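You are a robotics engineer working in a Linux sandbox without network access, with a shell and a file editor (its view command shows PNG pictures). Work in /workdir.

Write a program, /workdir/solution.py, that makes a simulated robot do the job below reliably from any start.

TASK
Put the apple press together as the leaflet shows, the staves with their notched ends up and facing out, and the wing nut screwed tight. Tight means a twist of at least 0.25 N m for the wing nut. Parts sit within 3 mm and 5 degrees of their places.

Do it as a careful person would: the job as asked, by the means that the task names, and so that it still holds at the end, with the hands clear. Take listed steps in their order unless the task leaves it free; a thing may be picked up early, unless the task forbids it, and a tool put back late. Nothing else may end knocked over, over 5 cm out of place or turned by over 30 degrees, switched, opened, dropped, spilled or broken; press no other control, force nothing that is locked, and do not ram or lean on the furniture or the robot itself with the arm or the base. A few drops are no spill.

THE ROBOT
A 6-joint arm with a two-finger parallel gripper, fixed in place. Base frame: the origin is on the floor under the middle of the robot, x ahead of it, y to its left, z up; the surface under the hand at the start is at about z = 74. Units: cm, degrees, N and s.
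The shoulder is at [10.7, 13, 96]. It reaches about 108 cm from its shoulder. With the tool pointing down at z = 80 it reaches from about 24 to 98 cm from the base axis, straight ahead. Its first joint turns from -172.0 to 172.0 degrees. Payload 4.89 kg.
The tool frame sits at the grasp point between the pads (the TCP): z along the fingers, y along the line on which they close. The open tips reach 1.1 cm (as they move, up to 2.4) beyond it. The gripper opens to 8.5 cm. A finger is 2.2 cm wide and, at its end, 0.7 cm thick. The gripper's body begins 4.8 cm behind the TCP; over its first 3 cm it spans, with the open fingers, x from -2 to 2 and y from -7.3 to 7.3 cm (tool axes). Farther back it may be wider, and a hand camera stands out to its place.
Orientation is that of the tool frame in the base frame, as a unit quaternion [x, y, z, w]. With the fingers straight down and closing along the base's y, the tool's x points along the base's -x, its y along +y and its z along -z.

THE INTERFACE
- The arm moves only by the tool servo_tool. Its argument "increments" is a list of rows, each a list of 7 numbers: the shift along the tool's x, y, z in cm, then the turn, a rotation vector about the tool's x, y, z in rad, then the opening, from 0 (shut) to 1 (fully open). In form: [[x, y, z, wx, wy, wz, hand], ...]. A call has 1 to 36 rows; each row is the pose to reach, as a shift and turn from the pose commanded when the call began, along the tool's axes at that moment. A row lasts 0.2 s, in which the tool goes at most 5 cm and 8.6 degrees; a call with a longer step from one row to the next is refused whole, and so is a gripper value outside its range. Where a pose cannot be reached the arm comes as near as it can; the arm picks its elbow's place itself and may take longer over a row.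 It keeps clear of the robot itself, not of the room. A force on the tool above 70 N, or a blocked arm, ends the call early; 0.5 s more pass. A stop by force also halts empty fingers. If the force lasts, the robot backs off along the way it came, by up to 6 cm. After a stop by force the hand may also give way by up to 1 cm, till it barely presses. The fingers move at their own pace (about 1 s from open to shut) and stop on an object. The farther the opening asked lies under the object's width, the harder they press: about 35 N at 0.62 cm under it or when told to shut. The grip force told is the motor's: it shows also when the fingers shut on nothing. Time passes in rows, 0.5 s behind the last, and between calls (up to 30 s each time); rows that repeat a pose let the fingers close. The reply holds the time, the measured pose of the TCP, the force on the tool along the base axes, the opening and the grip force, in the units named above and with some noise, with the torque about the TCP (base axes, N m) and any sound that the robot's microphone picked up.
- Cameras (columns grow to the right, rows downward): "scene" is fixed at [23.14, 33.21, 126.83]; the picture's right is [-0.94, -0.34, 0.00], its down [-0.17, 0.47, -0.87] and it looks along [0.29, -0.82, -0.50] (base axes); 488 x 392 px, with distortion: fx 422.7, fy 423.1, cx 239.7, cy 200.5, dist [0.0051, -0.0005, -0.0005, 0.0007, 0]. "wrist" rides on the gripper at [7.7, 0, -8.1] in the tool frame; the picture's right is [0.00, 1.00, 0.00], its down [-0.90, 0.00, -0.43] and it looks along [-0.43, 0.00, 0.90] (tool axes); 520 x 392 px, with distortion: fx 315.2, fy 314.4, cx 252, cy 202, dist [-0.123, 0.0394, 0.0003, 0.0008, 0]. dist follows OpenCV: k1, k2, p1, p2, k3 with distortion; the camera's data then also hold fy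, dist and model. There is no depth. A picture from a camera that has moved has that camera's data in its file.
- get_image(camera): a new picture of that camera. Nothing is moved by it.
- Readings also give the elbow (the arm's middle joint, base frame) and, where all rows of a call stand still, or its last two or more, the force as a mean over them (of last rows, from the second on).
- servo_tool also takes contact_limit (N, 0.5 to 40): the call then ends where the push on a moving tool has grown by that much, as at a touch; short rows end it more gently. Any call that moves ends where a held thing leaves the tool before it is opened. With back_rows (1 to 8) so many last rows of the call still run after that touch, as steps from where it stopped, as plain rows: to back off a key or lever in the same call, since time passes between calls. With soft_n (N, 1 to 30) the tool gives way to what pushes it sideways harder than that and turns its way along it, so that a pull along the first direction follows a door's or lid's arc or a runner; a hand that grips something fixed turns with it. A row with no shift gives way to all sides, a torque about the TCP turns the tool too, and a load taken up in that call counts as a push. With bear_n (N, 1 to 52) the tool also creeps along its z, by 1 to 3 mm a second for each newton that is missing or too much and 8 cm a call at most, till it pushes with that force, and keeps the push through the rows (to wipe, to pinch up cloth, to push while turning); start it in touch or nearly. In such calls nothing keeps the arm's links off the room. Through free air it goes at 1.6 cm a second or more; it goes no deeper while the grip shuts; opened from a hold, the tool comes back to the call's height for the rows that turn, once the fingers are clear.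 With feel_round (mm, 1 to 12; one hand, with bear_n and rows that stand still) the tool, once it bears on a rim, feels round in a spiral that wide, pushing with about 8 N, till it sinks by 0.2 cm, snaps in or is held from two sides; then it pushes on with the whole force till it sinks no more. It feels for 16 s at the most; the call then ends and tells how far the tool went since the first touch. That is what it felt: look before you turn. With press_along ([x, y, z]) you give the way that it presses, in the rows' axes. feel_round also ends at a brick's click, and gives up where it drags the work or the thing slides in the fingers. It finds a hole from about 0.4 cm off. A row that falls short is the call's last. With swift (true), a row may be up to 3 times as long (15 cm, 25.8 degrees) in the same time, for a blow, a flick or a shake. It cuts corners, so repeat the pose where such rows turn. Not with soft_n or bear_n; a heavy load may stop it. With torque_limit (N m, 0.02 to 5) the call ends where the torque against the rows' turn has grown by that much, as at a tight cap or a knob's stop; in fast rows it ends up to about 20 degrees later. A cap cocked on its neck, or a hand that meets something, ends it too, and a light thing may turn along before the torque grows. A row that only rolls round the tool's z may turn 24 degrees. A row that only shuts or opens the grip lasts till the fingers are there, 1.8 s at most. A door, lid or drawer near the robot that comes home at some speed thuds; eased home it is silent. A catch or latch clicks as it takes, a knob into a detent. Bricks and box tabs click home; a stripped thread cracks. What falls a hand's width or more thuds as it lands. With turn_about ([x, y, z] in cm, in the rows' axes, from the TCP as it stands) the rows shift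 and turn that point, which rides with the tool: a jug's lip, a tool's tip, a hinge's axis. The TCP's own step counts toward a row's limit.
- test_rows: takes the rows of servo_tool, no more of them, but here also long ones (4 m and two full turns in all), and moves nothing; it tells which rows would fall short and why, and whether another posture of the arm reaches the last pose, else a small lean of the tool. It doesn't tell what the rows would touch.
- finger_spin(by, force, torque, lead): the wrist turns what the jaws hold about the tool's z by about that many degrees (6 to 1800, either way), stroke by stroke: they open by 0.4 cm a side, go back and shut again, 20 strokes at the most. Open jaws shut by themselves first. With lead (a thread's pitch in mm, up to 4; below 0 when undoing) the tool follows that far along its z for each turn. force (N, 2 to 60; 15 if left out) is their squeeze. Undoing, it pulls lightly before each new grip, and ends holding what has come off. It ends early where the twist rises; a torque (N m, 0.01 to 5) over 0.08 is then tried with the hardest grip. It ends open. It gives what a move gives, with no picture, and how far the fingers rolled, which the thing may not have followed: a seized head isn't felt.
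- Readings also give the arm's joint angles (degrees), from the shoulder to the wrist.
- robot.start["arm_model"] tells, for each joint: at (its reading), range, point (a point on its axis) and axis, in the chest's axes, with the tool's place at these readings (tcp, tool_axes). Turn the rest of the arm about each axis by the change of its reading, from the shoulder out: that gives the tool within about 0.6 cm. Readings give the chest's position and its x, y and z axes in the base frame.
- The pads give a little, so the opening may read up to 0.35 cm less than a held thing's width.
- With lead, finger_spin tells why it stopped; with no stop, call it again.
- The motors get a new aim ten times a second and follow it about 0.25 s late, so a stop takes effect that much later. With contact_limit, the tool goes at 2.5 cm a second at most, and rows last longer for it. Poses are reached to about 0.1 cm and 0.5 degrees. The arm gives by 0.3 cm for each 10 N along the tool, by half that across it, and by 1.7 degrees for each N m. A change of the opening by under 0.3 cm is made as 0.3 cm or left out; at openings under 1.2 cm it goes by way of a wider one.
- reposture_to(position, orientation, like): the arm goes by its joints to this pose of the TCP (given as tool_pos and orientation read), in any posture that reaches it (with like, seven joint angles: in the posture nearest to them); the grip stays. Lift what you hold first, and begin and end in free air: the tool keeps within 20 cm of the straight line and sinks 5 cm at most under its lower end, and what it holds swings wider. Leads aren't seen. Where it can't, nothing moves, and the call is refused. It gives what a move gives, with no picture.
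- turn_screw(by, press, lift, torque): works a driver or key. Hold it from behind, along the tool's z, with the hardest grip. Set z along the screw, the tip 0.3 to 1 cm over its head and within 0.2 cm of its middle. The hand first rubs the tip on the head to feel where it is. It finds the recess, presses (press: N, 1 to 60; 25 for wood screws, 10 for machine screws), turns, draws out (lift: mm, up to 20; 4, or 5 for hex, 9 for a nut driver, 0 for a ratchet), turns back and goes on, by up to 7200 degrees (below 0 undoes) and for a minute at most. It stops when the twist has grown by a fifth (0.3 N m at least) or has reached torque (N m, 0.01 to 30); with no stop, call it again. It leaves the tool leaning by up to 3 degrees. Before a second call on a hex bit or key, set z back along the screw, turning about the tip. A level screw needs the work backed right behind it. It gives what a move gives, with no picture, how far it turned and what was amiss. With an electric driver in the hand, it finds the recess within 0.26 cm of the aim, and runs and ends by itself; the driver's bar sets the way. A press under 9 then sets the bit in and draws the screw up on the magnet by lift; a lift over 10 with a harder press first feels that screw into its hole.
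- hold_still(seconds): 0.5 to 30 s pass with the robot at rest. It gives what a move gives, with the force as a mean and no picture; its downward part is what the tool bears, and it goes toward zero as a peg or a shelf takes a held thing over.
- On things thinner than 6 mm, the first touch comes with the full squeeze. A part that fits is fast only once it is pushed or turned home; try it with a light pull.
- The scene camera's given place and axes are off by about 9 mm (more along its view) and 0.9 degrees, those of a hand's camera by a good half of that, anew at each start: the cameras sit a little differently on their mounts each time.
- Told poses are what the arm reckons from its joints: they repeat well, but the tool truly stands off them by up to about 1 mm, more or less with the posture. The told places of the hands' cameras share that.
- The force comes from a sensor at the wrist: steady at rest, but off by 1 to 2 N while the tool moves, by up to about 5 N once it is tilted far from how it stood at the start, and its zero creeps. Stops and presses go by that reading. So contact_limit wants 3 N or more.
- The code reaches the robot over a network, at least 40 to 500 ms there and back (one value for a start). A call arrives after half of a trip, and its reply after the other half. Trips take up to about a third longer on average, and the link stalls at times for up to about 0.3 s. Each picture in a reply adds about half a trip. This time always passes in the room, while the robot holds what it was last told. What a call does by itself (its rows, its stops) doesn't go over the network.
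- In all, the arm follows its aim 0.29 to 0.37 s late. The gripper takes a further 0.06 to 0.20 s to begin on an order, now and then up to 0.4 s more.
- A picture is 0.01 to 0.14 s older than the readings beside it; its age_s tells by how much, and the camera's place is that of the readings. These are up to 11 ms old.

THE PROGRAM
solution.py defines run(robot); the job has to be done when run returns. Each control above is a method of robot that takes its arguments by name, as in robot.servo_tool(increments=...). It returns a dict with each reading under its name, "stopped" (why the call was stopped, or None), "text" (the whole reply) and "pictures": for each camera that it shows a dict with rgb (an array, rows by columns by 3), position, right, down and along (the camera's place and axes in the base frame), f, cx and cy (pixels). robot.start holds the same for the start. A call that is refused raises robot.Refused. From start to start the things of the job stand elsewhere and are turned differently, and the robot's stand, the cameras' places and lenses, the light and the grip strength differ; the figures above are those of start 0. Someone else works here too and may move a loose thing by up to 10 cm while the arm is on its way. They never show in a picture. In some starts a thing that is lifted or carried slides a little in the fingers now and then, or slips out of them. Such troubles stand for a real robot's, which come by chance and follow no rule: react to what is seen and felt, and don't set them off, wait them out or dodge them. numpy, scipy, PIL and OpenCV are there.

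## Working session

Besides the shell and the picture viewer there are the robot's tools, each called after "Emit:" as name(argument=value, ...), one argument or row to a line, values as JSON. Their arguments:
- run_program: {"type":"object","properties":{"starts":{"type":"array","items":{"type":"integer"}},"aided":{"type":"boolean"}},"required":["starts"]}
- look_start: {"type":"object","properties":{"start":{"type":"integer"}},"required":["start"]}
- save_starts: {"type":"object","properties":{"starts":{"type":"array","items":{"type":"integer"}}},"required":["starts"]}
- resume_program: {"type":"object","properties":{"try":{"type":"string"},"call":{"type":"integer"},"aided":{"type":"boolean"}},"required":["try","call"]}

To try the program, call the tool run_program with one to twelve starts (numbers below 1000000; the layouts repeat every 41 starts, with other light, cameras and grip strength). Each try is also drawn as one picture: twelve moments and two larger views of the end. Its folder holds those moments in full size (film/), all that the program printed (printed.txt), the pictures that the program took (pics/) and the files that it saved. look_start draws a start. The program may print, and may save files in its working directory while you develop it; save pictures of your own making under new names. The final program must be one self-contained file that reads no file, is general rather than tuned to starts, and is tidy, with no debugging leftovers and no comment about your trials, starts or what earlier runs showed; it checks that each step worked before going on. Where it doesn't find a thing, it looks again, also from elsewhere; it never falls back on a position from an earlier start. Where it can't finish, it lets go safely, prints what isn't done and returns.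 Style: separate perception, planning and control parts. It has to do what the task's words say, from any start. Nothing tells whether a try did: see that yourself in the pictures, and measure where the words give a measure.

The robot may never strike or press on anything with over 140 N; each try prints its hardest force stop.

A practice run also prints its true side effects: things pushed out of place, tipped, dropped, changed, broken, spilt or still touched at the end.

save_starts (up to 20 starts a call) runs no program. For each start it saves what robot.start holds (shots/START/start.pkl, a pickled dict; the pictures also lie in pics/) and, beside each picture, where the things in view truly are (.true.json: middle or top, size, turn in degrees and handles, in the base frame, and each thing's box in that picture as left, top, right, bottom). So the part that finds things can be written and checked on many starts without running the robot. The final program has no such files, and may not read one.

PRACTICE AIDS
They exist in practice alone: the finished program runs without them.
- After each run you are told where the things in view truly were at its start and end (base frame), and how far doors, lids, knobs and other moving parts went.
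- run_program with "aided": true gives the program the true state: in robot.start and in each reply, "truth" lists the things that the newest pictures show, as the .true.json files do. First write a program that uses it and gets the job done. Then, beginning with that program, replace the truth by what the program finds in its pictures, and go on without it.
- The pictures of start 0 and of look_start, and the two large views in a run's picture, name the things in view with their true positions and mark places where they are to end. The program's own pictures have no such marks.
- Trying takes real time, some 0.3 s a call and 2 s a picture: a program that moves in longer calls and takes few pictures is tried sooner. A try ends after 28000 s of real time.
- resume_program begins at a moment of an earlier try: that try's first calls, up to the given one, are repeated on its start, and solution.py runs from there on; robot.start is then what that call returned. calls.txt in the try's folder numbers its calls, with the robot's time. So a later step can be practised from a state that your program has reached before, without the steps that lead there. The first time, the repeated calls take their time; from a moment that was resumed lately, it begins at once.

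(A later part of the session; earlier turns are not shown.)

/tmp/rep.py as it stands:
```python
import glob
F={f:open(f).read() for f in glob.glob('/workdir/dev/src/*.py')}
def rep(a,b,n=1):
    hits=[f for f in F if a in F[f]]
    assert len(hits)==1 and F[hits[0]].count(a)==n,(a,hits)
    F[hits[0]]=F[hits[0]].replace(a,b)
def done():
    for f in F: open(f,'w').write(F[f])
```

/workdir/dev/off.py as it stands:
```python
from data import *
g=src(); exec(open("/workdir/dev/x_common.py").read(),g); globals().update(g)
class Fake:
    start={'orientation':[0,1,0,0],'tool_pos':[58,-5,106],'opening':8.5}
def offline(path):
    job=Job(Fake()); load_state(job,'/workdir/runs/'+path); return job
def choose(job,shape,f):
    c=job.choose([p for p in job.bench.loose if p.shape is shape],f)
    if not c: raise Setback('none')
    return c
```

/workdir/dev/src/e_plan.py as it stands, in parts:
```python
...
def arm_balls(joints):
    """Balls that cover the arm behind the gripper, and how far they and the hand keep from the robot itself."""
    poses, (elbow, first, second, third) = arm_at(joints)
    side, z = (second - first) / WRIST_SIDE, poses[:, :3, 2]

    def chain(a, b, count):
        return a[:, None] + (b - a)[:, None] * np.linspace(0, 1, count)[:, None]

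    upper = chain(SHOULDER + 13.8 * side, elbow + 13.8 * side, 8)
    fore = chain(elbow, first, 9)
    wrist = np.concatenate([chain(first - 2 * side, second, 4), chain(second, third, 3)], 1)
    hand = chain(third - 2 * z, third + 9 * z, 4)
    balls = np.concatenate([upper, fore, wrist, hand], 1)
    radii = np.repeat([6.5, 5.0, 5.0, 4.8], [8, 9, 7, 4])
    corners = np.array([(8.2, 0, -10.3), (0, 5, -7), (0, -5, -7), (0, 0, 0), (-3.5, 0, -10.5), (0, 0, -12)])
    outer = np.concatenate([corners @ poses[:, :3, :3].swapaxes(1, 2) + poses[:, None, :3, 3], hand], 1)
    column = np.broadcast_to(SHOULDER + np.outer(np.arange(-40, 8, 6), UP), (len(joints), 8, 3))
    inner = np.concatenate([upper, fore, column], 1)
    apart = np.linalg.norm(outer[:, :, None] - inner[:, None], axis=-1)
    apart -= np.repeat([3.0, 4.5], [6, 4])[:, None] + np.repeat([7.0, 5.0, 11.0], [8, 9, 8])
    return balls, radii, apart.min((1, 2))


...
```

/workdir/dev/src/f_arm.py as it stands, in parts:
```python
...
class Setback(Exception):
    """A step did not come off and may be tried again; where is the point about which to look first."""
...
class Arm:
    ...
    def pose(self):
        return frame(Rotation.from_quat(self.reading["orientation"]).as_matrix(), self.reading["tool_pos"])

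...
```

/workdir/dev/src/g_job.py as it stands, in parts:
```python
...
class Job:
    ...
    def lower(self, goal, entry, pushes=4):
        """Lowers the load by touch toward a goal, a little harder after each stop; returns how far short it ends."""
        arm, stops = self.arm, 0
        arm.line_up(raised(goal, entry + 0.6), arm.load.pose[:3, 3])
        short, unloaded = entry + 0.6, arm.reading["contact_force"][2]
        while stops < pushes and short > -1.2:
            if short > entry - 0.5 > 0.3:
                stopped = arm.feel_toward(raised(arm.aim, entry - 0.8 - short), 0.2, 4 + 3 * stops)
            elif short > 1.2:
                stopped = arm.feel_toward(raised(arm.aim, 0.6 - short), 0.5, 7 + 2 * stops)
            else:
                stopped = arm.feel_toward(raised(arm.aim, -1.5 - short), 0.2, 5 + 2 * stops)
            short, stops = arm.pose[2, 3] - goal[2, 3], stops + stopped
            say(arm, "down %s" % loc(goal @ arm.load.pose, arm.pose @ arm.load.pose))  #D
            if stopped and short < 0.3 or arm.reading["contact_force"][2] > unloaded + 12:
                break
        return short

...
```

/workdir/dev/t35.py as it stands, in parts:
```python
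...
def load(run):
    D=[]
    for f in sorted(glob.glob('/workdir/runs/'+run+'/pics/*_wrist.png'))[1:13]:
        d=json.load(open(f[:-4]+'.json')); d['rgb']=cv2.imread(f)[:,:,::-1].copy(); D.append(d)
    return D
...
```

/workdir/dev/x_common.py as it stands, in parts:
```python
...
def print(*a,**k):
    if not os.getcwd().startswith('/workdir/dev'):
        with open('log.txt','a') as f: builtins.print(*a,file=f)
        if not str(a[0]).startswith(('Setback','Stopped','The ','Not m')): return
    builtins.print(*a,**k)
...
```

```bash
cd /workdir/dev; python3 - <<'E'
exec(open('/tmp/rep.py').read())
rep('radii = np.repeat([6.5, 5.0, 5.0, 4.8], [8, 9, 7, 4])','radii = np.repeat([6.5, 5.0, 7.6, 5.0, 4.8], [8, 8, 1, 7, 4])')
rep('''            short, stops = arm.pose[2, 3] - goal[2, 3], stops + stopped
''','''            if stopped and "blocked" in arm.reading["stopped"]:
                self.shunned.append(goal)
                raise Setback(f"the arm met something in lowering the {arm.load.shape.name}")
            short, stops = arm.pose[2, 3] - goal[2, 3], stops + stopped
''')
done()
E
cat t27.py; cat /tmp/old.log; pgrep -af t49
```

```text
"""drop coverage: t27.py SHAPE trials seed"""
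import sys,time,glob,re,io,contextlib
exec(open('off.py').read())
RESTS={STAVE:OTHER_RESTS[STAVE][:4]+[turn('z',0)],STRAINER:[np.eye(4)],HOOP:[np.eye(4)],FOLLOWER:[np.eye(4),FOLLOWER_ON_SIDE],BLOCK:[np.eye(4),turn('x',90)],COLLAR:[np.eye(4)],
 NUT:[np.eye(4),turn('x',90)@turn('z',15),turn('x',-90),turn('x',180)]}
POW=float(sys.argv[4]) if len(sys.argv)>4 else 2
def states(shape):
    out=[]
    for f in sorted(glob.glob('/workdir/runs/0*/state_*.pkl')):
        if int(f.split('/')[3][:3])<23: continue
        d=pickle.load(open(f,'rb'))
        if len(d['mounted'])<14 and STEPS[len(d['mounted'])] is shape: out.append(f[14:])
    return out
def sim(arg):
    name,seed,k=arg; shape=SHAPES[name]; rng=np.random.default_rng([seed,k]); path=rng.choice(S); job=offline(path); b=job.bench; t0=time.time()
    parts=[p for p in b.loose if p.shape is shape]
    if not parts: return
    part=parts[rng.integers(len(parts))]; r=k%len(RESTS[shape]); home=part.middle
    for _ in range(200):
        xy=(home+(b.base.middle-home)*rng.random()**POW)[:2]+rng.normal(size=2)*6
        P=flat(*xy,rng.random()*360,0)@resting(shape,RESTS[shape][r])
        if shape_cloud(shape).distance(P[None],b.obstacles(part))[0]>0.1 and b.table.distance(P[:3,3])<-3: break
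    part.pose=P; part.askew=[]; gapd=shape_cloud(shape).distance(P[None],b.obstacles(part))[0]; out=[]
    while shape is STEPS[min(len(b.mounted),13)] and part in b.loose and len(out)<14:
        try:
            with contextlib.redirect_stdout(io.StringIO()): p,move=choose(job,shape,True)
        except Setback:
            t1=time.time(); q=next(pushes(part,b.obstacles(part),b.table),None)
            if q is None: out.append('INF'); break
            w=(q[1]-q[0])[:3,3]; out.append('PUSH%.0f/%.0f(%.0fs)'%(np.linalg.norm(w),180-lean_of(q[0]),time.time()-t1))
            for _ in range(30):
                P=shift(*w-unit(w))@spun(part.pose,shape,rng.normal()*30)
                if shape_cloud(shape).distance(P[None],b.obstacles(part))[0]>0: break
            part.pose=P; continue
        out.append('%s%s%.0f'%('' if move.final else 'H','*' if p is part else p.shape.name[:2],move.cost)); p.pose=move.target
        if p.shape is BLOCK and lean_of(p.pose)>5: p.pose=flat(*p.middle[:2],heading_of(p.pose))
        if move.final: b.loose.remove(p); b.mounted.append(p)
    print(name,k,path,'rest',r,xy.round(),'gap %.1f'%gapd,' '.join(out),'%.0fs'%(time.time()-t0),flush=True)
if __name__=='__main__':
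    from multiprocessing import Pool
    S=states(SHAPES[sys.argv[1]])
    Pool(2).map(sim,[(sys.argv[1],int(sys.argv[3]),k) for k in range(int(sys.argv[2]))],1)
```

```bash
cd /workdir; ls dev | head -100; ls /tmp/old* /tmp/new* 2>/dev/null; cat /tmp/old.log | tail -5; ps aux | grep python | head
```

```text
build.py
data.py
final_1.py
final_2.py
final_3.py
geo.py
go.sh
judge.py
lib0.py
off.py
p50.py
rep.py
rep2.py
sheet.py
show.py
src
src_v1
src_v2
src_v3
src_v4
src_v5
src_v6
src_v7
survey_run.py
t10.py
t11.py
t12.py
t13.py
t14.py
t15.py
t16.py
t17.py
t18.py
t19.py
t2.py
t20.py
t21.py
t22.py
t23.py
t24.py
t25.py
t26.py
t27.py
t28.py
t29.py
t3.py
t30.py
t31.py
t32.py
t33.py
t34.py
t35.py
t36.py
t37.py
t4.py
t40.py
t41.py
t42.py
t43.py
t44.py
t45.py
t46.py
t47.py
t48.py
t49.py
t5.py
t50.py
t51.py
t52.py
t53.py
t54.py
t55.py
t56.py
t6.py
t7.py
t8.py
t9.py
t_base.py
t_dims.py
tab.py
vis.py
x1.py
x2.py
x3.py
x_common.py
x_end.py
x_probe.py
/tmp/old.log
/tmp/old_0.pkl
agent    15242  0.0  0.0   4320  2592 ?        S    18:34   0:00 grep python
```

```bash
cd /workdir/dev; cat t49.py; cat t25.py; wc -l src/*
```

```text
# hunt regression: t49.py OUT [part of parts]
from off import *
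import sys,os
log=g['log']=lambda *a,**k:None
fs=sorted(glob.glob('/workdir/runs/0[3-9]*/hunt_*.pkl'),key=lambda f:(f.split('/')[3],int(f.split('_')[-1][:-4])))
keepers=[];prev=None;run=0
for f in fs:
    d,t=f.split('/')[3],int(f.split('_')[-2])
    run=run+1 if prev and prev[0]==d and t-prev[1]<48 else 0
    if run<3 or run%9==0 and run<30: keepers.append(f)
    prev=d,t
k,n=(int(sys.argv[2]),int(sys.argv[3])) if len(sys.argv)>2 else (0,1)
out={}; t0=time.time()
for f in keepers[k::n]:
    shape,P,things,pt=unkeep(f); st=sorted(glob.glob(os.path.dirname(f)+'/state_*.pkl'))
    clutter=offline(st[0][len('/workdir/runs/'):]).bench.clutter if st else []
    t=Hunt(shape,P,things,pt,clutter).result()
    out[f]=(shape.name,t and t.pose,t and t.note,t and t.middle,len(P))
    pickle.dump(out,open('/tmp/%s_%d.pkl'%(sys.argv[1],k),'wb'))
print(len(out),len(keepers),time.time()-t0)
"""planner sim from the first state of each run: t25.py [noise] [layouts]"""
import sys,time,glob,re,io,contextlib
exec(open('off.py').read())
def first_states():
    S={}
    for d in sorted(glob.glob('/workdir/runs/0[2-9]*_start*')):
        if int(d.split('/')[-1][:3])<23: continue
        st=sorted(glob.glob(d+'/state_*.pkl'),key=lambda f:int(re.findall(r'\d+',f)[-1]))
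        if st and not pickle.load(open(st[0],'rb'))['mounted']: S.setdefault(int(d.split('start')[1])%41,st[0][len('/workdir/runs/'):])
    return S
def sim(arg):
    s,path,noise,seed=arg
    job=offline(path); b=job.bench; out=[]; t0=time.time(); rng=np.random.default_rng([s,seed])
    for shape in STEPS:
        job.shunned=[]; moved=False
        for attempt in range(5):
            try:
                with contextlib.redirect_stdout(io.StringIO()) as f: part,move=choose(job,shape,attempt<3)
            except Setback: out.append('INF(%s %s)'%(shape.name,[p.middle[:2].round() for p in b.loose if p.shape is shape])); break
            if noise and not moved and rng.random()<0.3:
                moved=True
                for _ in range(30):
                    a=rng.random()*6.28; P=shift(*noise*np.array([np.cos(a),np.sin(a),0]))@spun(part.pose,part.shape,rng.normal()*20)
                    if shape_cloud(part.shape).distance(P[None],b.obstacles(part))[0]>1.5 and b.table.distance(P[:3,3])<-part.shape.radius: part.pose=P; out.append('~'); break
                continue
            out.append('%s%s%.0f'%('CUT' if 'cut off' in f.getvalue() else '','' if move.final else 'H'+part.shape.name[:2],move.cost))
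            part.pose=move.target
            if move.final: b.loose.remove(part); b.mounted.append(part); break
        else: out.append('LOOP'); break
        if out[-1].startswith('INF'): break
    print(s,' '.join(out),'%.0fs'%(time.time()-t0),flush=True)
if __name__=='__main__':
    from multiprocessing import Pool
    S=first_states(); L=[int(a) for a in sys.argv[3:]] or sorted(S)
    Pool(2).map(sim,[(s,S[s],float(sys.argv[1]),int(sys.argv[2])) for s in L],1)
   243 src/a_geometry.py
   183 src/b_shapes.py
   286 src/c_pictures.py
   375 src/d_find.py
   618 src/e_plan.py
   118 src/f_arm.py
   609 src/g_job.py
  2432 total
```

```bash
cd /workdir/dev; python3 -c "
import pickle;print(len(pickle.load(open('/tmp/old_0.pkl','rb'))))"; ls /workdir/runs/0[3-9]*/hunt_*.pkl | wc -l; export OMP_NUM_THREADS=1 OPENBLAS_NUM_THREADS=1; timeout 560 python3 t25.py 0 0
```

```text
366
926
1 2 0 0 0 0 2 2 2 2 2 1 1 3 Hwi5 0 53s
0 2 0 0 0 1 2 2 2 2 2 1 1 3 Hwi4 0 62s
3 2 0 0 0 1 1 2 3 3 2 1 1 3 Hwi4 0 62s
2 2 0 0 0 0 2 2 2 3 2 1 1 3 Hwi7 Hwi3 0 81s
5 2 0 0 1 1 2 2 2 Hst5 2 2 1 1 3 Hwi4 0 58s
4 2 0 0 0 1 1 2 2 Hst5 2 2 1 1 3 Hwi5 0 72s
6 2 0 0 0 1 1 2 2 4 2 1 1 3 Hwi3 0 57s
7 2 0 0 0 1 1 3 4 2 2 2 1 4 Hwi3 0 57s
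9 2 0 0 0 1 2 2 2 2 2 1 1 3 Hwi3 0 69s
8 2 0 0 0 1 1 2 2 3 2 1 1 3 Hwi7 Hwi3 0 98s
10 2 0 0 0 0 2 2 2 2 3 1 1 3 Hwi3 0 54s
11 2 0 0 0 0 2 2 2 2 2 1 1 3 Hwi3 0 61s
12 2 0 0 0 1 2 2 2 2 2 3 1 3 Hwi3 0 62s
13 2 0 0 0 1 1 2 2 3 2 1 1 3 Hwi3 0 60s
14 2 0 0 0 0 2 2 2 2 2 1 2 3 Hwi3 0 70s
```

```bash
cd /workdir/dev; cat src/e_plan.py
```

```text
# =============================================================================
# Planning: the arm's joints, room to move, grasps and routes
# =============================================================================

SHOULDER = np.array([6.0, 0.0, 96.0])
UPPER_ARM, FOREARM, WRIST_SIDE, WRIST_DROP, HAND_LENGTH = 42.5, 39.22, 13.39, 10.0, 24.2
JOINT_LOW = np.array([-113.0, -85.0, 5.0, -55.0, 22.0, -172.0])
JOINT_HIGH = np.array([150.0, 105.0, 158.0, 255.0, 158.0, 172.0])
# For some swings of the first joint, the least lift of the second that keeps the arm off the robot's mast.
MAST_SWINGS = (-113, -110, -107, -104, -85, -10, 10, 20, 40, 75, 120, 150)
MAST_LIFTS = (37, 28, 0, -26, -70, -70, -39, -35, -16, -13.5, 2.5, 20)
FAR = 4.0
STAND_OFF = 9.0
BACKS = np.array([shift(z=-back) for back in (0, 2, 4.5, STAND_OFF)])


def swing_axes(swing):
    zero = np.zeros_like(swing)
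    return np.stack([np.cos(swing), np.sin(swing), zero], -1), np.stack([-np.sin(swing), np.cos(swing), zero], -1)


def arm_at(joints):
    """For rows of six joint angles: the tool's poses, and the elbow and the three wrist joints."""
    swing, lift, bend, pitch, yaw, roll = np.radians(joints).T[..., None]
    out, side = swing_axes(swing[:, 0])
    elbow = SHOULDER + UPPER_ARM * (np.sin(lift) * out + np.cos(lift) * UP)
    first = elbow + FOREARM * (np.sin(lift + bend) * out + np.cos(lift + bend) * UP)
    slope = lift + bend - pitch
    ahead = np.cos(slope) * out - np.sin(slope) * UP
    second = first + WRIST_SIDE * side
    third = second + WRIST_DROP * ahead
    z = np.cos(yaw) * side - np.sin(yaw) * (np.cos(slope) * UP + np.sin(slope) * out)
    x = -np.cos(roll) * ahead - np.sin(roll) * np.cross(z, ahead)
    poses = np.tile(np.eye(4), (len(joints), 1, 1))
    poses[:, :3] = np.stack([x, np.cross(z, x), z, third + HAND_LENGTH * z], -1)
    return poses, (elbow, first, second, third)


def joint_room(joints):
    """How far each joint is from the ends of its range."""
    room = np.minimum(joints - JOINT_LOW, JOINT_HIGH - joints)
    room[:, 1] = np.minimum(room[:, 1], joints[:, 1] - np.interp(joints[:, 0], MAST_SWINGS, MAST_LIFTS))
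    return room


def joints_for(poses):
    """The joint angles, elbow up, for each of the tool's poses; NaN where it is out of reach."""
    x, z = poses[:, :3, 0], poses[:, :3, 2]
    third = poses[:, :3, 3] - HAND_LENGTH * z - SHOULDER
    with np.errstate(invalid="ignore", divide="ignore"):
        swing = np.arctan2(third[:, 1], third[:, 0]) - np.arcsin(WRIST_SIDE / np.hypot(third[:, 0], third[:, 1]))
        out, side = swing_axes(swing)
        ahead = unit(np.cross(z, side))
        first = third - WRIST_DROP * ahead
        along, up = (first * out).sum(1), first[:, 2]
        bend = np.arccos((along ** 2 + up ** 2 - UPPER_ARM ** 2 - FOREARM ** 2) / (2 * UPPER_ARM * FOREARM))
        lift = np.arctan2(along, up) - np.arctan2(FOREARM * np.sin(bend), UPPER_ARM + FOREARM * np.cos(bend))
        slope = np.arctan2(-ahead[:, 2], (ahead * out).sum(1))
        roll = np.arctan2(-(x * np.cross(z, ahead)).sum(1), -(x * ahead).sum(1))
        joints = np.degrees(np.c_[swing, lift, bend, lift + bend - slope, np.arccos((z * side).sum(1)), roll])
        joints[~(joint_room(joints) > 0).all(1)] = np.nan
    return joints


def strain(joints):
    """How near each posture is to the ends of the joints' ranges."""
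    return (np.clip(1 - joint_room(joints) / [12, 10, 30, 30, 28, 12], 0, 1) ** 2).sum(1)


def arm_balls(joints):
    """Balls that cover the arm behind the gripper, and how far they and the hand keep from the robot itself."""
    poses, (elbow, first, second, third) = arm_at(joints)
    side, z = (second - first) / WRIST_SIDE, poses[:, :3, 2]

    def chain(a, b, count):
        return a[:, None] + (b - a)[:, None] * np.linspace(0, 1, count)[:, None]

    upper = chain(SHOULDER + 13.8 * side, elbow + 13.8 * side, 8)
    fore = chain(elbow, first, 9)
    wrist = np.concatenate([chain(first - 2 * side, second, 4), chain(second, third, 3)], 1)
    hand = chain(third - 2 * z, third + 9 * z, 4)
    balls = np.concatenate([upper, fore, wrist, hand], 1)
    radii = np.repeat([6.5, 5.0, 7.6, 5.0, 4.8], [8, 8, 1, 7, 4])
    corners = np.array([(8.2, 0, -10.3), (0, 5, -7), (0, -5, -7), (0, 0, 0), (-3.5, 0, -10.5), (0, 0, -12)])
    outer = np.concatenate([corners @ poses[:, :3, :3].swapaxes(1, 2) + poses[:, None, :3, 3], hand], 1)
    column = np.broadcast_to(SHOULDER + np.outer(np.arange(-40, 8, 6), UP), (len(joints), 8, 3))
    inner = np.concatenate([upper, fore, column], 1)
    apart = np.linalg.norm(outer[:, :, None] - inner[:, None], axis=-1)
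    apart -= np.repeat([3.0, 4.5], [6, 4])[:, None] + np.repeat([7.0, 5.0, 11.0], [8, 9, 8])
    return balls, radii, apart.min((1, 2))


class Cloud:
    """Points on the skin of some solids, in bunches, for quick tests of distance."""

    def __init__(self, solids, spacing=1.0):
        points = np.concatenate([solid.skin(spacing) for solid in solids])
        bunches = [points[np.unique(np.round(points / 0.35), axis=0, return_index=True)[1]]]
        while len(bunches[0]) > 40:
            ordered = [bunch[np.argsort(bunch[:, np.ptp(bunch, axis=0).argmax()])] for bunch in bunches]
            bunches = [half for bunch in ordered for half in np.array_split(bunch, 2)]
        self.points = np.array([np.resize(bunch, (len(bunches[0]), 3)) for bunch in bunches])
        self.centres = (self.points.min(1) + self.points.max(1)) / 2
        self.radii = np.linalg.norm(self.points - self.centres[:, None], axis=2).max(1)

    def distance(self, poses, things):
        """For each pose of the cloud, its distance to the nearest of the things, up to FAR."""
        least = np.full(len(poses), FAR)
        for thing in things:
            local = (inverse(thing.pose) @ poses)[:, :3].swapaxes(1, 2)
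            rough = thing.shape.distance(self.centres @ local[:, :3] + local[:, 3:])
            bound = np.minimum(least, (rough + self.radii).min(1) + 1e-6)
            pose, bunch = np.nonzero(rough - self.radii < bound[:, None])
            fine = thing.shape.distance(self.points[bunch] @ local[pose, :3] + local[pose, 3:])
            np.minimum.at(least, pose, fine.min(1))
        return least


@functools.lru_cache(None)
def hand_cloud(opening):
    return Cloud(make_hand(opening).bulk)


@functools.lru_cache(None)
def shape_cloud(shape):
    return Cloud(shape.bulk)


def room_between(part, other):
    return shape_cloud(part.shape).distance(part.pose[None], [other])[0]


TABLE_TOP = Thing(Shape("table", "table", [box((-300, 300), (-300, 300), (-50, 0))]), flat(0, 0))


def clearances(poses, opening, things, own=()):
    """For each pose of the tool: its joints, the room between robot and things, and that to the table and own.

    The room is below zero where the pose is out of reach.
    """
    joints = joints_for(poses)
    room, under = np.full((2, len(poses)), -1.0)
    live = np.nonzero(~np.isnan(joints[:, 0]))[0]
    cloud = hand_cloud(round(min(opening, WIDEST), 1))
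    under[live] = cloud.distance(poses[live], [TABLE_TOP, *own])
    live = live[under[live] > -0.5]
    if len(live):
        balls, radii, least = arm_balls(joints[live])
        least = np.where(least > 0, FAR, -1)
        for thing in [TABLE_TOP, *things]:
            least = np.minimum(least, (thing.shape.distance(carry(inverse(thing.pose), balls)) - radii).min(1))
        room[live] = np.minimum(least, cloud.distance(poses[live], things))
    return joints, room, under


Grasp = namedtuple("Grasp", "pose width cost berth", defaults=[2.4])


def pinches(lowest, closing, down, width, tilts, cost=0.0, best=0.0):
    """Grasps that close along an axis, leaning about it from down, with the pads reaching as far as lowest."""
    closing, down = np.array(closing, float), np.array(down, float)
    across = np.cross(closing, down)
    grasps = []
    for tilt, sign in itertools.product(tilts, (1, -1)):
        s, c = np.sin(np.radians(tilt)), np.cos(np.radians(tilt))
        z, y = c * down - s * across, sign * closing
        tip = lowest - 1.1 * abs(s) * down - 1.2 * s * across
        pose = frame(np.c_[np.cross(y, z), y, z], tip - tip_reach(width) * z)
        grasps.append(Grasp(pose, width, cost + (abs(abs(tilt) - best) / 30) ** 2))
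    return grasps


def either_side(heights, depth, closing, down, *details):
    """Pinches at some heights of a part that lies on one side or the other, reaching a depth past its axis."""
    return [grasp for height in heights for way in (down, -down)
            for grasp in pinches(height * UP + depth * way, closing, way, *details)]


def camera_low(grasps):
    """The grasps in which the camera is on the lower side of the hand, and sees what hangs under it."""
    return [grasp for grasp in grasps if grasp.pose[2, 0] < 0]


def both_ways(*tilts):
    return sorted({sign * tilt for tilt in tilts for sign in (1, -1)})


def spins(step_degrees):
    return np.array([turn("z", angle) for angle in np.arange(0, 360, step_degrees)])


class Handling:
    """How a part may be held.

    grasps are for putting it on the press, others only for setting it down elsewhere, upright or else
    in one of the tilts; turns leave it looking the same; it comes down on its place from the height entry.
    In cramped places each grasp may also be made with the fingers less far apart.
    """

    def __init__(self, grasps, others, turns, entry, tilts=()):
        cramped = [grasp._replace(cost=grasp.cost + 2, berth=0.9) for grasp in grasps + others]
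        self.grasps, self.turns, self.entry, self.tilts = grasps + others + cramped, turns, entry, tilts
        self.final = np.arange(len(self.grasps)) < len(grasps)


X, Y, Z = np.eye(3)
RIM_PINCHES = [grasp._replace(berth=6.8) for grasp in pinches((0, 2.8, SIEVE_TOP / 2), Z, -Y, SIEVE_TOP, (0,), 2.0)]
HANDLING = {
    STAVE: Handling(
        camera_low(pinches((STAVE_HEAD, 0, 8.9), X, -Z, 1.05, both_ways(8, 16, 24, 32, 40), best=24)),
        pinches((STAVE_HEAD, 0, 8.9), X, -Z, 1.05, both_ways(0, 52, 64, 76), 0.3)
        + pinches((0, 0, 7.8), Y, -Z, 3.8, both_ways(0, 12, 24, 36, 48, 60, 72, 84), 0.3)
        + either_side([7.0], 0.48, Y, X, 3.8, both_ways(0, 20, 35, 45, 55), 0.3, 45)
        + either_side([1.3, 3.0, 5.0, 9.3], 0.48, Y, X, 3.8, both_ways(0, 22, 45), 1.0, 22)
        + either_side([2.0, 5.5], 0.6, X, Y, 1.4, both_ways(0, 25, 50), 1.0)
        + either_side([5.5], -0.7, X, Y, 1.4, both_ways(0, 15, 30), 1.5)
        + pinches((0, 0, 2.0), X, Z, 1.4, both_ways(0, 25, 50), 1.0)
        + pinches((0, 0, 1.7), Y, Z, 3.8, both_ways(0, 20, 40, 60, 75), 2.0)
        + pinches((STAVE_HEAD, 0, 9.4), Y, -Z, 3.8, both_ways(0, 20, 40, 60, 72), 2.0),
        spins(360), RING_TOP - FLOOR, [turn("y", 90), turn("y", -90), turn("x", 90), turn("x", -90)]),
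    STRAINER: Handling(
        pinches((0, 0, 0.6), X, -Z, 2.4, (32, 38, 44, 50, 56), best=38),
        pinches((0, 0, 0.6), X, -Z, 2.4, (0, 15, 64)) + RIM_PINCHES,
        spins(15), SPINDLE_TOP - FLOOR, [turn("x", 45)]),
    HOOP: Handling(
        pinches((8.3, 0, 0.2), Y, -Z, 1.35, (0, -12, -24, -36, -48), best=12), [], spins(180), 2.5),
    FOLLOWER: Handling(
        pinches((0, 0, 7.0), X, -Z, 2.95, (20, 28, 36, 44, 52), best=24),
        pinches((0, 0, 6.0), X, -Z, 2.95, (0, 20, 40, 55, 65, 72, 80, 88, 100, 113, 130)), spins(15), 14.5,
        [FOLLOWER_ON_SIDE]),
    BLOCK: Handling(
        pinches((0, 0, 0.5), Y, -Z, 4.2, both_ways(0, 12, 24, 36, 48)),
        pinches((0, 0.5, 1.17), Z, -Y, 2.35, both_ways(0, 20), 2.0), spins(180), 5.3, [turn("x", 48), turn("x", 132)]),
    COLLAR: Handling(
        pinches((0, 0, 0.15), X, -Z, 3.7, (0, 12, 24, 36)),
        pinches((0, 0, 0.15), X, -Z, 3.7, (48, 56)), spins(15), 2.9),
    NUT: Handling(
        pinches((0, 0, 1.0), X, -Z, NUT_SPAN, (0,)),
        either_side([2.06], 1.03, X, Y, NUT_SPAN, both_ways(0, 30, 38, 45, 52), 0.0, 45)
        + either_side([1.55], 1.03, X, Y, NUT_SPAN, both_ways(38, 45, 52), 2.0, 45)
        + either_side([1.0], 0.55, Z, Y, 2.0, (0,), 2.0)
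        + pinches((0, 0, 2.9), X, Z, NUT_SPAN, both_ways(0, 20), 2.0) + pinches((0, 0, 1.8), Y, Z, 2.3, (0,), 2.0),
        spins(180), SPINDLE_TOP - THREAD_START, [turn("x", 90), turn("x", -90), turn("x", 180)]),
}


def jaws_round(grasp, taking):
    """The opening with which the hand comes to a part or leaves it."""
    return min(grasp.width + (grasp.berth if taking else min(grasp.berth, 1.2)), WIDEST)


def pinned(shape, pose, things):
    """Whether something overhangs a part, so that it can't be lifted straight up."""
    room = shape_cloud(shape).distance(np.array([raised(pose, height) for height in (0, 1.2, 2.5)]), things)
    return room.min() < min(room[0], 0) - 0.35


def grasp_costs(shape, pose, things, shunned, taking, rise, usable):
    """For each usable grasp and each turn of a part at this pose, the cost of taking or leaving it there.

    Poses of the tool like those shunned cost more, and none is tried a third time for taking.
    """
    handling = HANDLING[shape]
    costs = np.full((len(handling.grasps), len(handling.turns)), np.inf)
    if taking and rise and pinned(shape, pose, things):
        return costs
    rises = np.array([shift(z=height) for height in np.linspace(0, rise, int(rise / 2.5) + 2)[1:]])
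    for width, berth in {(grasp.width, grasp.berth) for grasp in handling.grasps}:
        chosen = [k for k, grasp in enumerate(handling.grasps)
                  if usable[k] and (grasp.width, grasp.berth) == (width, berth)]
        if not chosen:
            continue
        tools = (pose @ handling.turns @ np.array([handling.grasps[k].pose for k in chosen])[:, None]).reshape(-1, 4, 4)
        opening = jaws_round(handling.grasps[chosen[0]], taking)
        stages = [(np.eye(4), back, opening, [Thing(shape, pose)]) for back in BACKS]
        stages += [(up, np.eye(4), width, []) for up in rises]
        live, worst = np.arange(len(tools)), np.zeros(len(tools))
        for up, back, jaws, own in stages:
            joints, room, under = clearances(up @ tools[live] @ back, jaws, things, own)
            if own and not back[2, 3]:
                first = np.full((len(tools), 6), np.nan)
                first[live] = joints
            cost = 2 * strain(joints) + 4 * np.clip(1 - room / 2, 0, 1) ** 2 + 6 * (room < 0.25)
            worst[live] = np.maximum(worst[live], cost)
            live = live[(room > 0.25 * (berth > 1)) & (under > 0.08) & (np.abs(joints - first[live]).max(1) < 90)]
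        found = np.full(len(tools), np.inf)
        found[live] = worst[live]
        failures = sum((np.linalg.norm((tools - other)[:, :3, 3], axis=1) < 2.5)
                       & ((tools * other)[:, :3, :3].sum((1, 2)) > 2.85) for other in shunned)
        costs[chosen] = np.where(taking & (failures > 1), np.inf, found + 4 * failures).reshape(len(chosen), -1)
    return costs + np.array([grasp.cost / 2 for grasp in handling.grasps])[:, None]


def straight(start, goal, spacing=2.0):
< truncated lines 295-358 >
..., lift, bend in itertools.product((0, 100, 108, 116), (-5, -25), (85, 105)):
            tucked = [arm_at(np.array([[q[0], lift, bend, lift + bend + 10, 90, q[5]]]))[0][0] for q in joints]
            yield aloft(start, height), *tucked, aloft(goal, height)

    for margin in (3.0, 1.5):
        for via in vias():
            if any(pose is None for pose in via) or np.isnan(joints_for(np.array(via))).any():
                continue
            legs = [straight(start, via[0]), *map(sweep, via, via[1:]), straight(via[-1], goal)]
            if passable(np.concatenate([start[None], *legs]), opening, things, held, margin):
                yield np.concatenate([leg[(len(leg) - 1) % 2::2] for leg in legs])


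def view_of(point, distance, heading, dip):
    """The tool's pose at which the camera looks at a point, toward a heading and so far below level."""
    return shift(*point) @ turn("z", heading + 90) @ turn("x", 90 + dip) @ shift(z=-distance) @ inverse(CAMERA_MOUNT)


def bearing(points):
    return np.degrees(np.arctan2(points[..., 1] - SHOULDER[1], points[..., 0] - SHOULDER[0]))


def survey_views(middle):
    """Views from high above anything on the table, on arcs about the robot either side of a bearing."""
    arcs = [(33, 124, 72, side) for side in (-22, 9, 40)]
    arcs += [(radius, 122, 66, side) for radius, side in ((56, 38), (68, 24), (56, 10), (68, -4), (56, -18), (68, -30))]
    views = []
    for radius, height, dip, side in arcs:
        heading = max(middle + side, -90)
        views.append(view_of(carry(flat(*SHOULDER[:2], heading, 0), (radius, 0, height)), 0, heading, dip))
    return views


def views_near(point, distance, heading, dip, things, held):
    """Views of a point that are in easy reach and well clear of things, those most like the one asked for first."""
    options = list(itertools.product((0, 6, 12, 20), (0, -25, 25, -50, 50, -80, 80, 180), (0, -12, 12, -24)))
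    poses = np.array([view_of(point, distance + far, heading + side, dip + up) for far, side, up in options])
    joints, rooms = loaded_clearances(poses, WIDEST, things, held)
    cost = np.where(rooms.min(0) > 3.5, np.abs(options) @ [0.08, 0.02, 0.05] + 3 * strain(joints), np.inf)
    return poses[np.argsort(cost)[:np.isfinite(cost).sum()]]


Move = namedtuple("Move", "grasp hold target entry final cost")
EASY = 6.0


def turned(move, spin):
    """The same move of the hand for a part that is turned by the inverse of a spin about its own axis."""
    return move._replace(hold=spin @ move.hold, target=move.target @ inverse(spin))


def levelling(part):
    """The turn about its axis that levels the wings of a nut on its side, which rests at any small roll."""
    if part.shape is not NUT or abs(part.pose[2, 2]) > 0.5:
        return np.eye(4)
    return turn("z", wrap(np.degrees(np.arctan2(-part.pose[2, 0], part.pose[2, 1])), 180))


def cut_off(part, things):
    """Whether the things leave no easy way to take a part."""
    every = np.ones(len(HANDLING[part.shape].grasps), bool)
    return grasp_costs(part.shape, part.pose @ levelling(part), things, (), True, 2.5, every).min() > EASY


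def peril(points, table):
    """The cost of handling a part at these points, so near to the table's edge."""
    return (np.clip(table.distance(points) + 29, 0, None) / 5.5) ** 2


def carries(start, goal, opening, things, held, table):
    """Yields free paths for a load; one that hangs near the table's edge is drawn inward before it is raised."""
    ways = np.concatenate([np.zeros((1, 3)), *(circle(radius, count=16) for radius in (6, 12, 18, 24))])
    here, there = carry(start, held.middle), carry(goal, held.middle)
    ways = ways[np.linalg.norm(ways, axis=1) <= np.linalg.norm((there - here)[:2])]
    length = np.linalg.norm(ways, axis=1) + np.linalg.norm((here + ways - there)[:, :2], axis=1)
    cost = peril(here + ways, table) + length / 8
    for way, rise in itertools.product(ways[np.argsort(cost)[:min((cost < cost[0] - 2).sum(), 16)]], (1, 5)):
        top = raised(start, rise)
        leg = np.concatenate([straight(start, top, 3), straight(top, shift(*way) @ top, 3)])
        there_and_back = np.concatenate([start[None], leg, leg[::-1], start[None]])
        if passable(there_and_back, opening, things, held, 3.0):
            for path in itertools.islice(routes(leg[-1], goal, opening, things, held), 2):
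                yield np.concatenate([leg, path])
            break
    yield from routes(start, goal, opening, things, held)


def spots_for(shape, things, table, source, press):
    """Yields places with free table round them, each with its cost, the cheapest first.

    Good ones are in easy reach, well off the edge, and near to both a source and the press.
    """
    points = grid(np.arange(-20, 100, 3.0), np.arange(-90, 90, 3.0), [TABLE + 1]).reshape(-1, 3)
    points = points[(table.distance(points) < -shape.radius - 3) & (bearing(points) > -95)]
    low, high = room_at(points, things), room_at(points + 8 * UP, things)
    cost = ((np.linalg.norm((points - SHOULDER)[:, :2], axis=1) - 62) / 13) ** 2 + peril(points, table)
    cost += np.clip(14 - np.minimum(low + 4, high), 0, None) ** 2 / 20
    cost += np.linalg.norm(points - source, axis=1) / 15 + np.linalg.norm(points - press, axis=1) / 25
    cost[np.minimum(low, high) < shape.radius + 2] = np.inf
    least = cost.min(initial=np.inf)
    while np.isfinite(cost.min(initial=np.inf)):
        spot = points[cost.argmin()]
        yield spot, cost.min() - least
        cost[np.linalg.norm(points - spot, axis=1) < 9] = np.inf


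def overhead(shape, place):
    """How far above its place a part hangs clear of the press."""
    return max(HANDLING[shape].entry, TABLE + FLOOR + STAVE_HEIGHT - place[2, 3]) + 1.5


class Planner:
    """Plans the moves of parts of one shape toward their places."""

    def __init__(self, shape, places, things, table, shunned):
        self.shape, self.places, self.things, self.table, self.shunned = shape, places, things, table, shunned
        self.handling = HANDLING[shape]
        self.every = np.ones(len(self.handling.grasps), bool)

    def costs(self, pose, part, taking, rise, usable):
        others = [thing for thing in self.things if thing is not part]
        return grasp_costs(self.shape, pose, others, self.shunned, taking, rise, usable)

    def mounting(self, part):
        return [self.costs(place, part, False, overhead(self.shape, place), self.handling.final)
                for place in self.places]

    def cheapest(self, taking, targets, leaving, onward, final):
        """The move with the least cost of taking, leaving and going on from there."""
        total = taking.min(1) + np.min(leaving, 2) + np.reshape(onward, (-1, 1))
        target, k = np.unravel_index(total.argmin(), total.shape)
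        start, end = self.handling.turns[taking[k].argmin()], self.handling.turns[leaving[target][k].argmin()]
        grasp, entry = self.handling.grasps[k], self.handling.entry if final else 0.5
        return Move(grasp, start @ grasp.pose, targets[target] @ end @ inverse(start), entry, final, total.min())

    def direct(self, part):
        """The best way to take a part straight to one of the places."""
        taking = self.costs(part.pose, part, True, 2.5, self.handling.final)
        return self.cheapest(taking, self.places, self.mounting(part), 0, True)

    def stops(self, spots, tilts, part, usable, finishing):
        """Poses of rest on some spots, the cost of each grasp there, and that of going on from each."""
        span = 360 if tilts else 360 / len(self.handling.turns)
        poses = [flat(*spot[:2], heading, 0) @ resting(self.shape, tilt)
                 for spot, _ in spots for heading in np.arange(0, span, 20) for tilt in tilts or [np.eye(4)]]
        there = [self.costs(pose, part, True, 2.5, usable) for pose in poses]
        onward = np.minimum((np.min(there, 2) + finishing).min(1), 3 * EASY)
        return poses, there, onward + EASY / 2 + np.repeat([cost for _, cost in spots], len(poses) // len(spots))

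    def detour(self, taking, part=None):
        """The best way, if there is one, to a free spot on the table from which the part can be taken anew.

        The part is stood upright, or failing that laid down so that it can be stood up or mounted next.
        """
        others = [thing for thing in self.things if thing is not part]
        press = self.places[0][:3, 3]
        source = part.middle if part else press
        spots = list(itertools.islice(spots_for(self.shape, others, self.table, source, press), 12))
        if not spots or np.isinf(taking.min()):
            return []
        mounting, moves = np.min(self.mounting(part), (0, 2)), []
        usable = np.isfinite(taking.min(1)) | self.handling.final
        for first in range(0, len(spots), 3):
            moves.append(self.cheapest(taking, *self.stops(spots[first:first + 3], (), part, usable, mounting), False))
            if moves[-1].cost < 3 * EASY:
                break
        if self.handling.tilts and all(np.isinf(move.cost) for move in moves):
            _, there, onward = self.stops(spots[:1], (), part, self.every, mounting)
            finishing = np.minimum(mounting, (np.min(there, 2) + onward[:, None]).min(0))
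            lying = self.stops(spots[:2], self.handling.tilts, part, self.every, finishing)
            moves.append(self.cheapest(taking, *lying, False))
        return sorted([move for move in moves if np.isfinite(move.cost)], key=lambda move: move.cost)[:1]

    def fetch(self, parts):
        """The part that is best taken next, and its move."""
        options = [(part, self.direct(part)) for part in parts]
        for part, move in sorted(options, key=lambda option: option[1].cost):
            if min(option[1].cost for option in options) > EASY + (len(options) > len(parts)) * 2 * EASY:
                options += [(part, move) for move in self.shift_aside(part)]
        return min(options, key=lambda option: option[1].cost)

    def shift_aside(self, part):
        """The move, if there is one, that takes a part to a free spot."""
        roll = levelling(part)
        moves = self.detour(self.costs(part.pose @ roll, part, True, 2.5, self.every), part)
        return [turned(move, roll) for move in moves]

    def set_aside(self, move):
        """The move, if there is one, that puts the part in the hand down on the table."""
        taking = np.array([[0 if grasp is move.grasp else np.inf] for grasp in self.handling.grasps])
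        return [other._replace(hold=move.hold, target=other.target @ other.hold @ inverse(move.hold))
                for other in self.detour(taking)]

    def swing_back(self, part):
        """The grasp and the tool's path, if there are any, that turn a mounted part about the spindle to its place."""
        place = self.places[0] @ like_turn(self.shape, self.places[0], part.pose)
        costs = sum(self.costs(pose, part, True, 0, self.every) for pose in (part.pose, place))
        k, spin = np.unravel_index(costs.argmin(), costs.shape)
        grasp, poses = self.handling.grasps[k], np.r_[part.pose[None], straight(part.pose, place, 1.0)]
        return [(grasp, poses @ self.handling.turns[spin] @ grasp.pose)] if np.isfinite(costs.min()) else []


def scoops(part, things):
    """Moves that take a strainer which stands on its hub: one finger goes under the rim, and tips it up in closing."""
    edge, moves = shift(0, -HUB_RADIUS, HUB_TOP), []
    for grasp, spin in itertools.product(RIM_PINCHES, spins(15)):
        hold = spin @ edge @ turn("x", -29) @ inverse(edge) @ grasp.pose
        joints, room, under = clearances(part.pose @ hold @ BACKS, jaws_round(grasp, True), things, [part])
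        if room.min() > 0.5 and under.min() > 0.1:
            moves.append(Move(grasp, hold, part.pose, 0.5, False, strain(joints).max() - room.min() / FAR))
    return sorted(moves, key=lambda move: move.cost)


def ways_out(part, things, table):
    """The shifts that a hemmed-in part has room for, on the table and in reach; first those that free it most."""
    cloud, every, found = shape_cloud(part.shape), np.ones(len(HANDLING[part.shape].grasps), bool), []
    for way in np.r_[circle(5, count=24), circle(10, count=24)]:
        poses = np.array([shift(*share * way) @ part.pose for share in np.linspace(0, 1, 9)])
        room = cloud.distance(poses, things)
        before, after = np.linalg.norm((poses[[0, -1], :3, 3] - SHOULDER)[:, :2], axis=1)
        safe = after < max(before, 88) and table.distance(part.middle + way) < -10
        if safe and room.min() > min(room[0] - 0.25, 0.5):
            cost = grasp_costs(part.shape, poses[-1] @ levelling(part), things, (), True, 2.5, every).min()
            found.append((min(cost, 2 * EASY) - room[-1] - room.min() + peril(part.middle + way, table), way))
    return [way for _, way in sorted(found, key=lambda pair: pair[0])]


def pushes(part, things, table):
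    """Yields the tool's poses before and after a push that slides a part out with the shut fingertips."""
    leans = [(0, 0), *itertools.product((15, 30, 45), range(0, 360, 30))]
    tools = np.concatenate([turn("z", toward) @ turn("x", 180 + lean) @ spins(30) for lean, toward in leans])
    tools = tools @ shift(z=-tip_reach(0))
    sag = -(tools[:, 2] @ np.c_[make_hand(0).corners, np.ones(len(make_hand(0).corners))].T).min(1)
    skin = carry(part.pose, shape_cloud(part.shape).points).reshape(-1, 3) - part.middle
    for way in ways_out(part, things, table):
        ahead = unit(way)
        behind = -(skin @ ahead)[np.abs(skin @ np.cross(UP, ahead)) < 1.5].min() + 1.7
        starts = shift(*part.middle[:2] - behind * ahead[:2], max(part.middle[2] - 0.8, TABLE + 0.3)) @ tools
        starts[:, 2, 3] += sag
        starts = starts[starts[:, :3, 2] @ ahead > -0.2]
        cost, stroke = 1 + starts[:, 2, 2], way + ahead
        for share, back in [*itertools.product((0, 1), (0, 2, 4.5, STAND_OFF)), (0.25, 0), (0.5, 0), (0.75, 0)]:
            poses = shift(*share * stroke) @ starts @ shift(z=-back)
            joints, room, under = clearances(poses, 0, things, [part] * (share == 0))
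            cost = cost + strain(joints) + np.clip(1 - room / 2, 0, 1) ** 2
            free = (room > 0.2) & (under > 0.15)
            starts, cost = starts[free], cost[free]
        if len(starts):
            yield starts[cost.argmin()], shift(*stroke) @ starts[cost.argmin()]


def like_turn(shape, pose, other):
    """The turn that leaves a shape looking the same and brings its pose nearest to another."""
    turns = HANDLING[shape].turns
    turns = spins(1) if len(turns) > 2 else turns
    return turns[(pose @ turns * other)[:, :3, :3].sum((1, 2)).argmax()]


def adapted(move, part, planned):
    """The move for a part whose pose is now better known, with the hand as near as may be to the planned pose."""
    return turned(move, like_turn(part.shape, part.pose, planned @ inverse(move.hold)))
```

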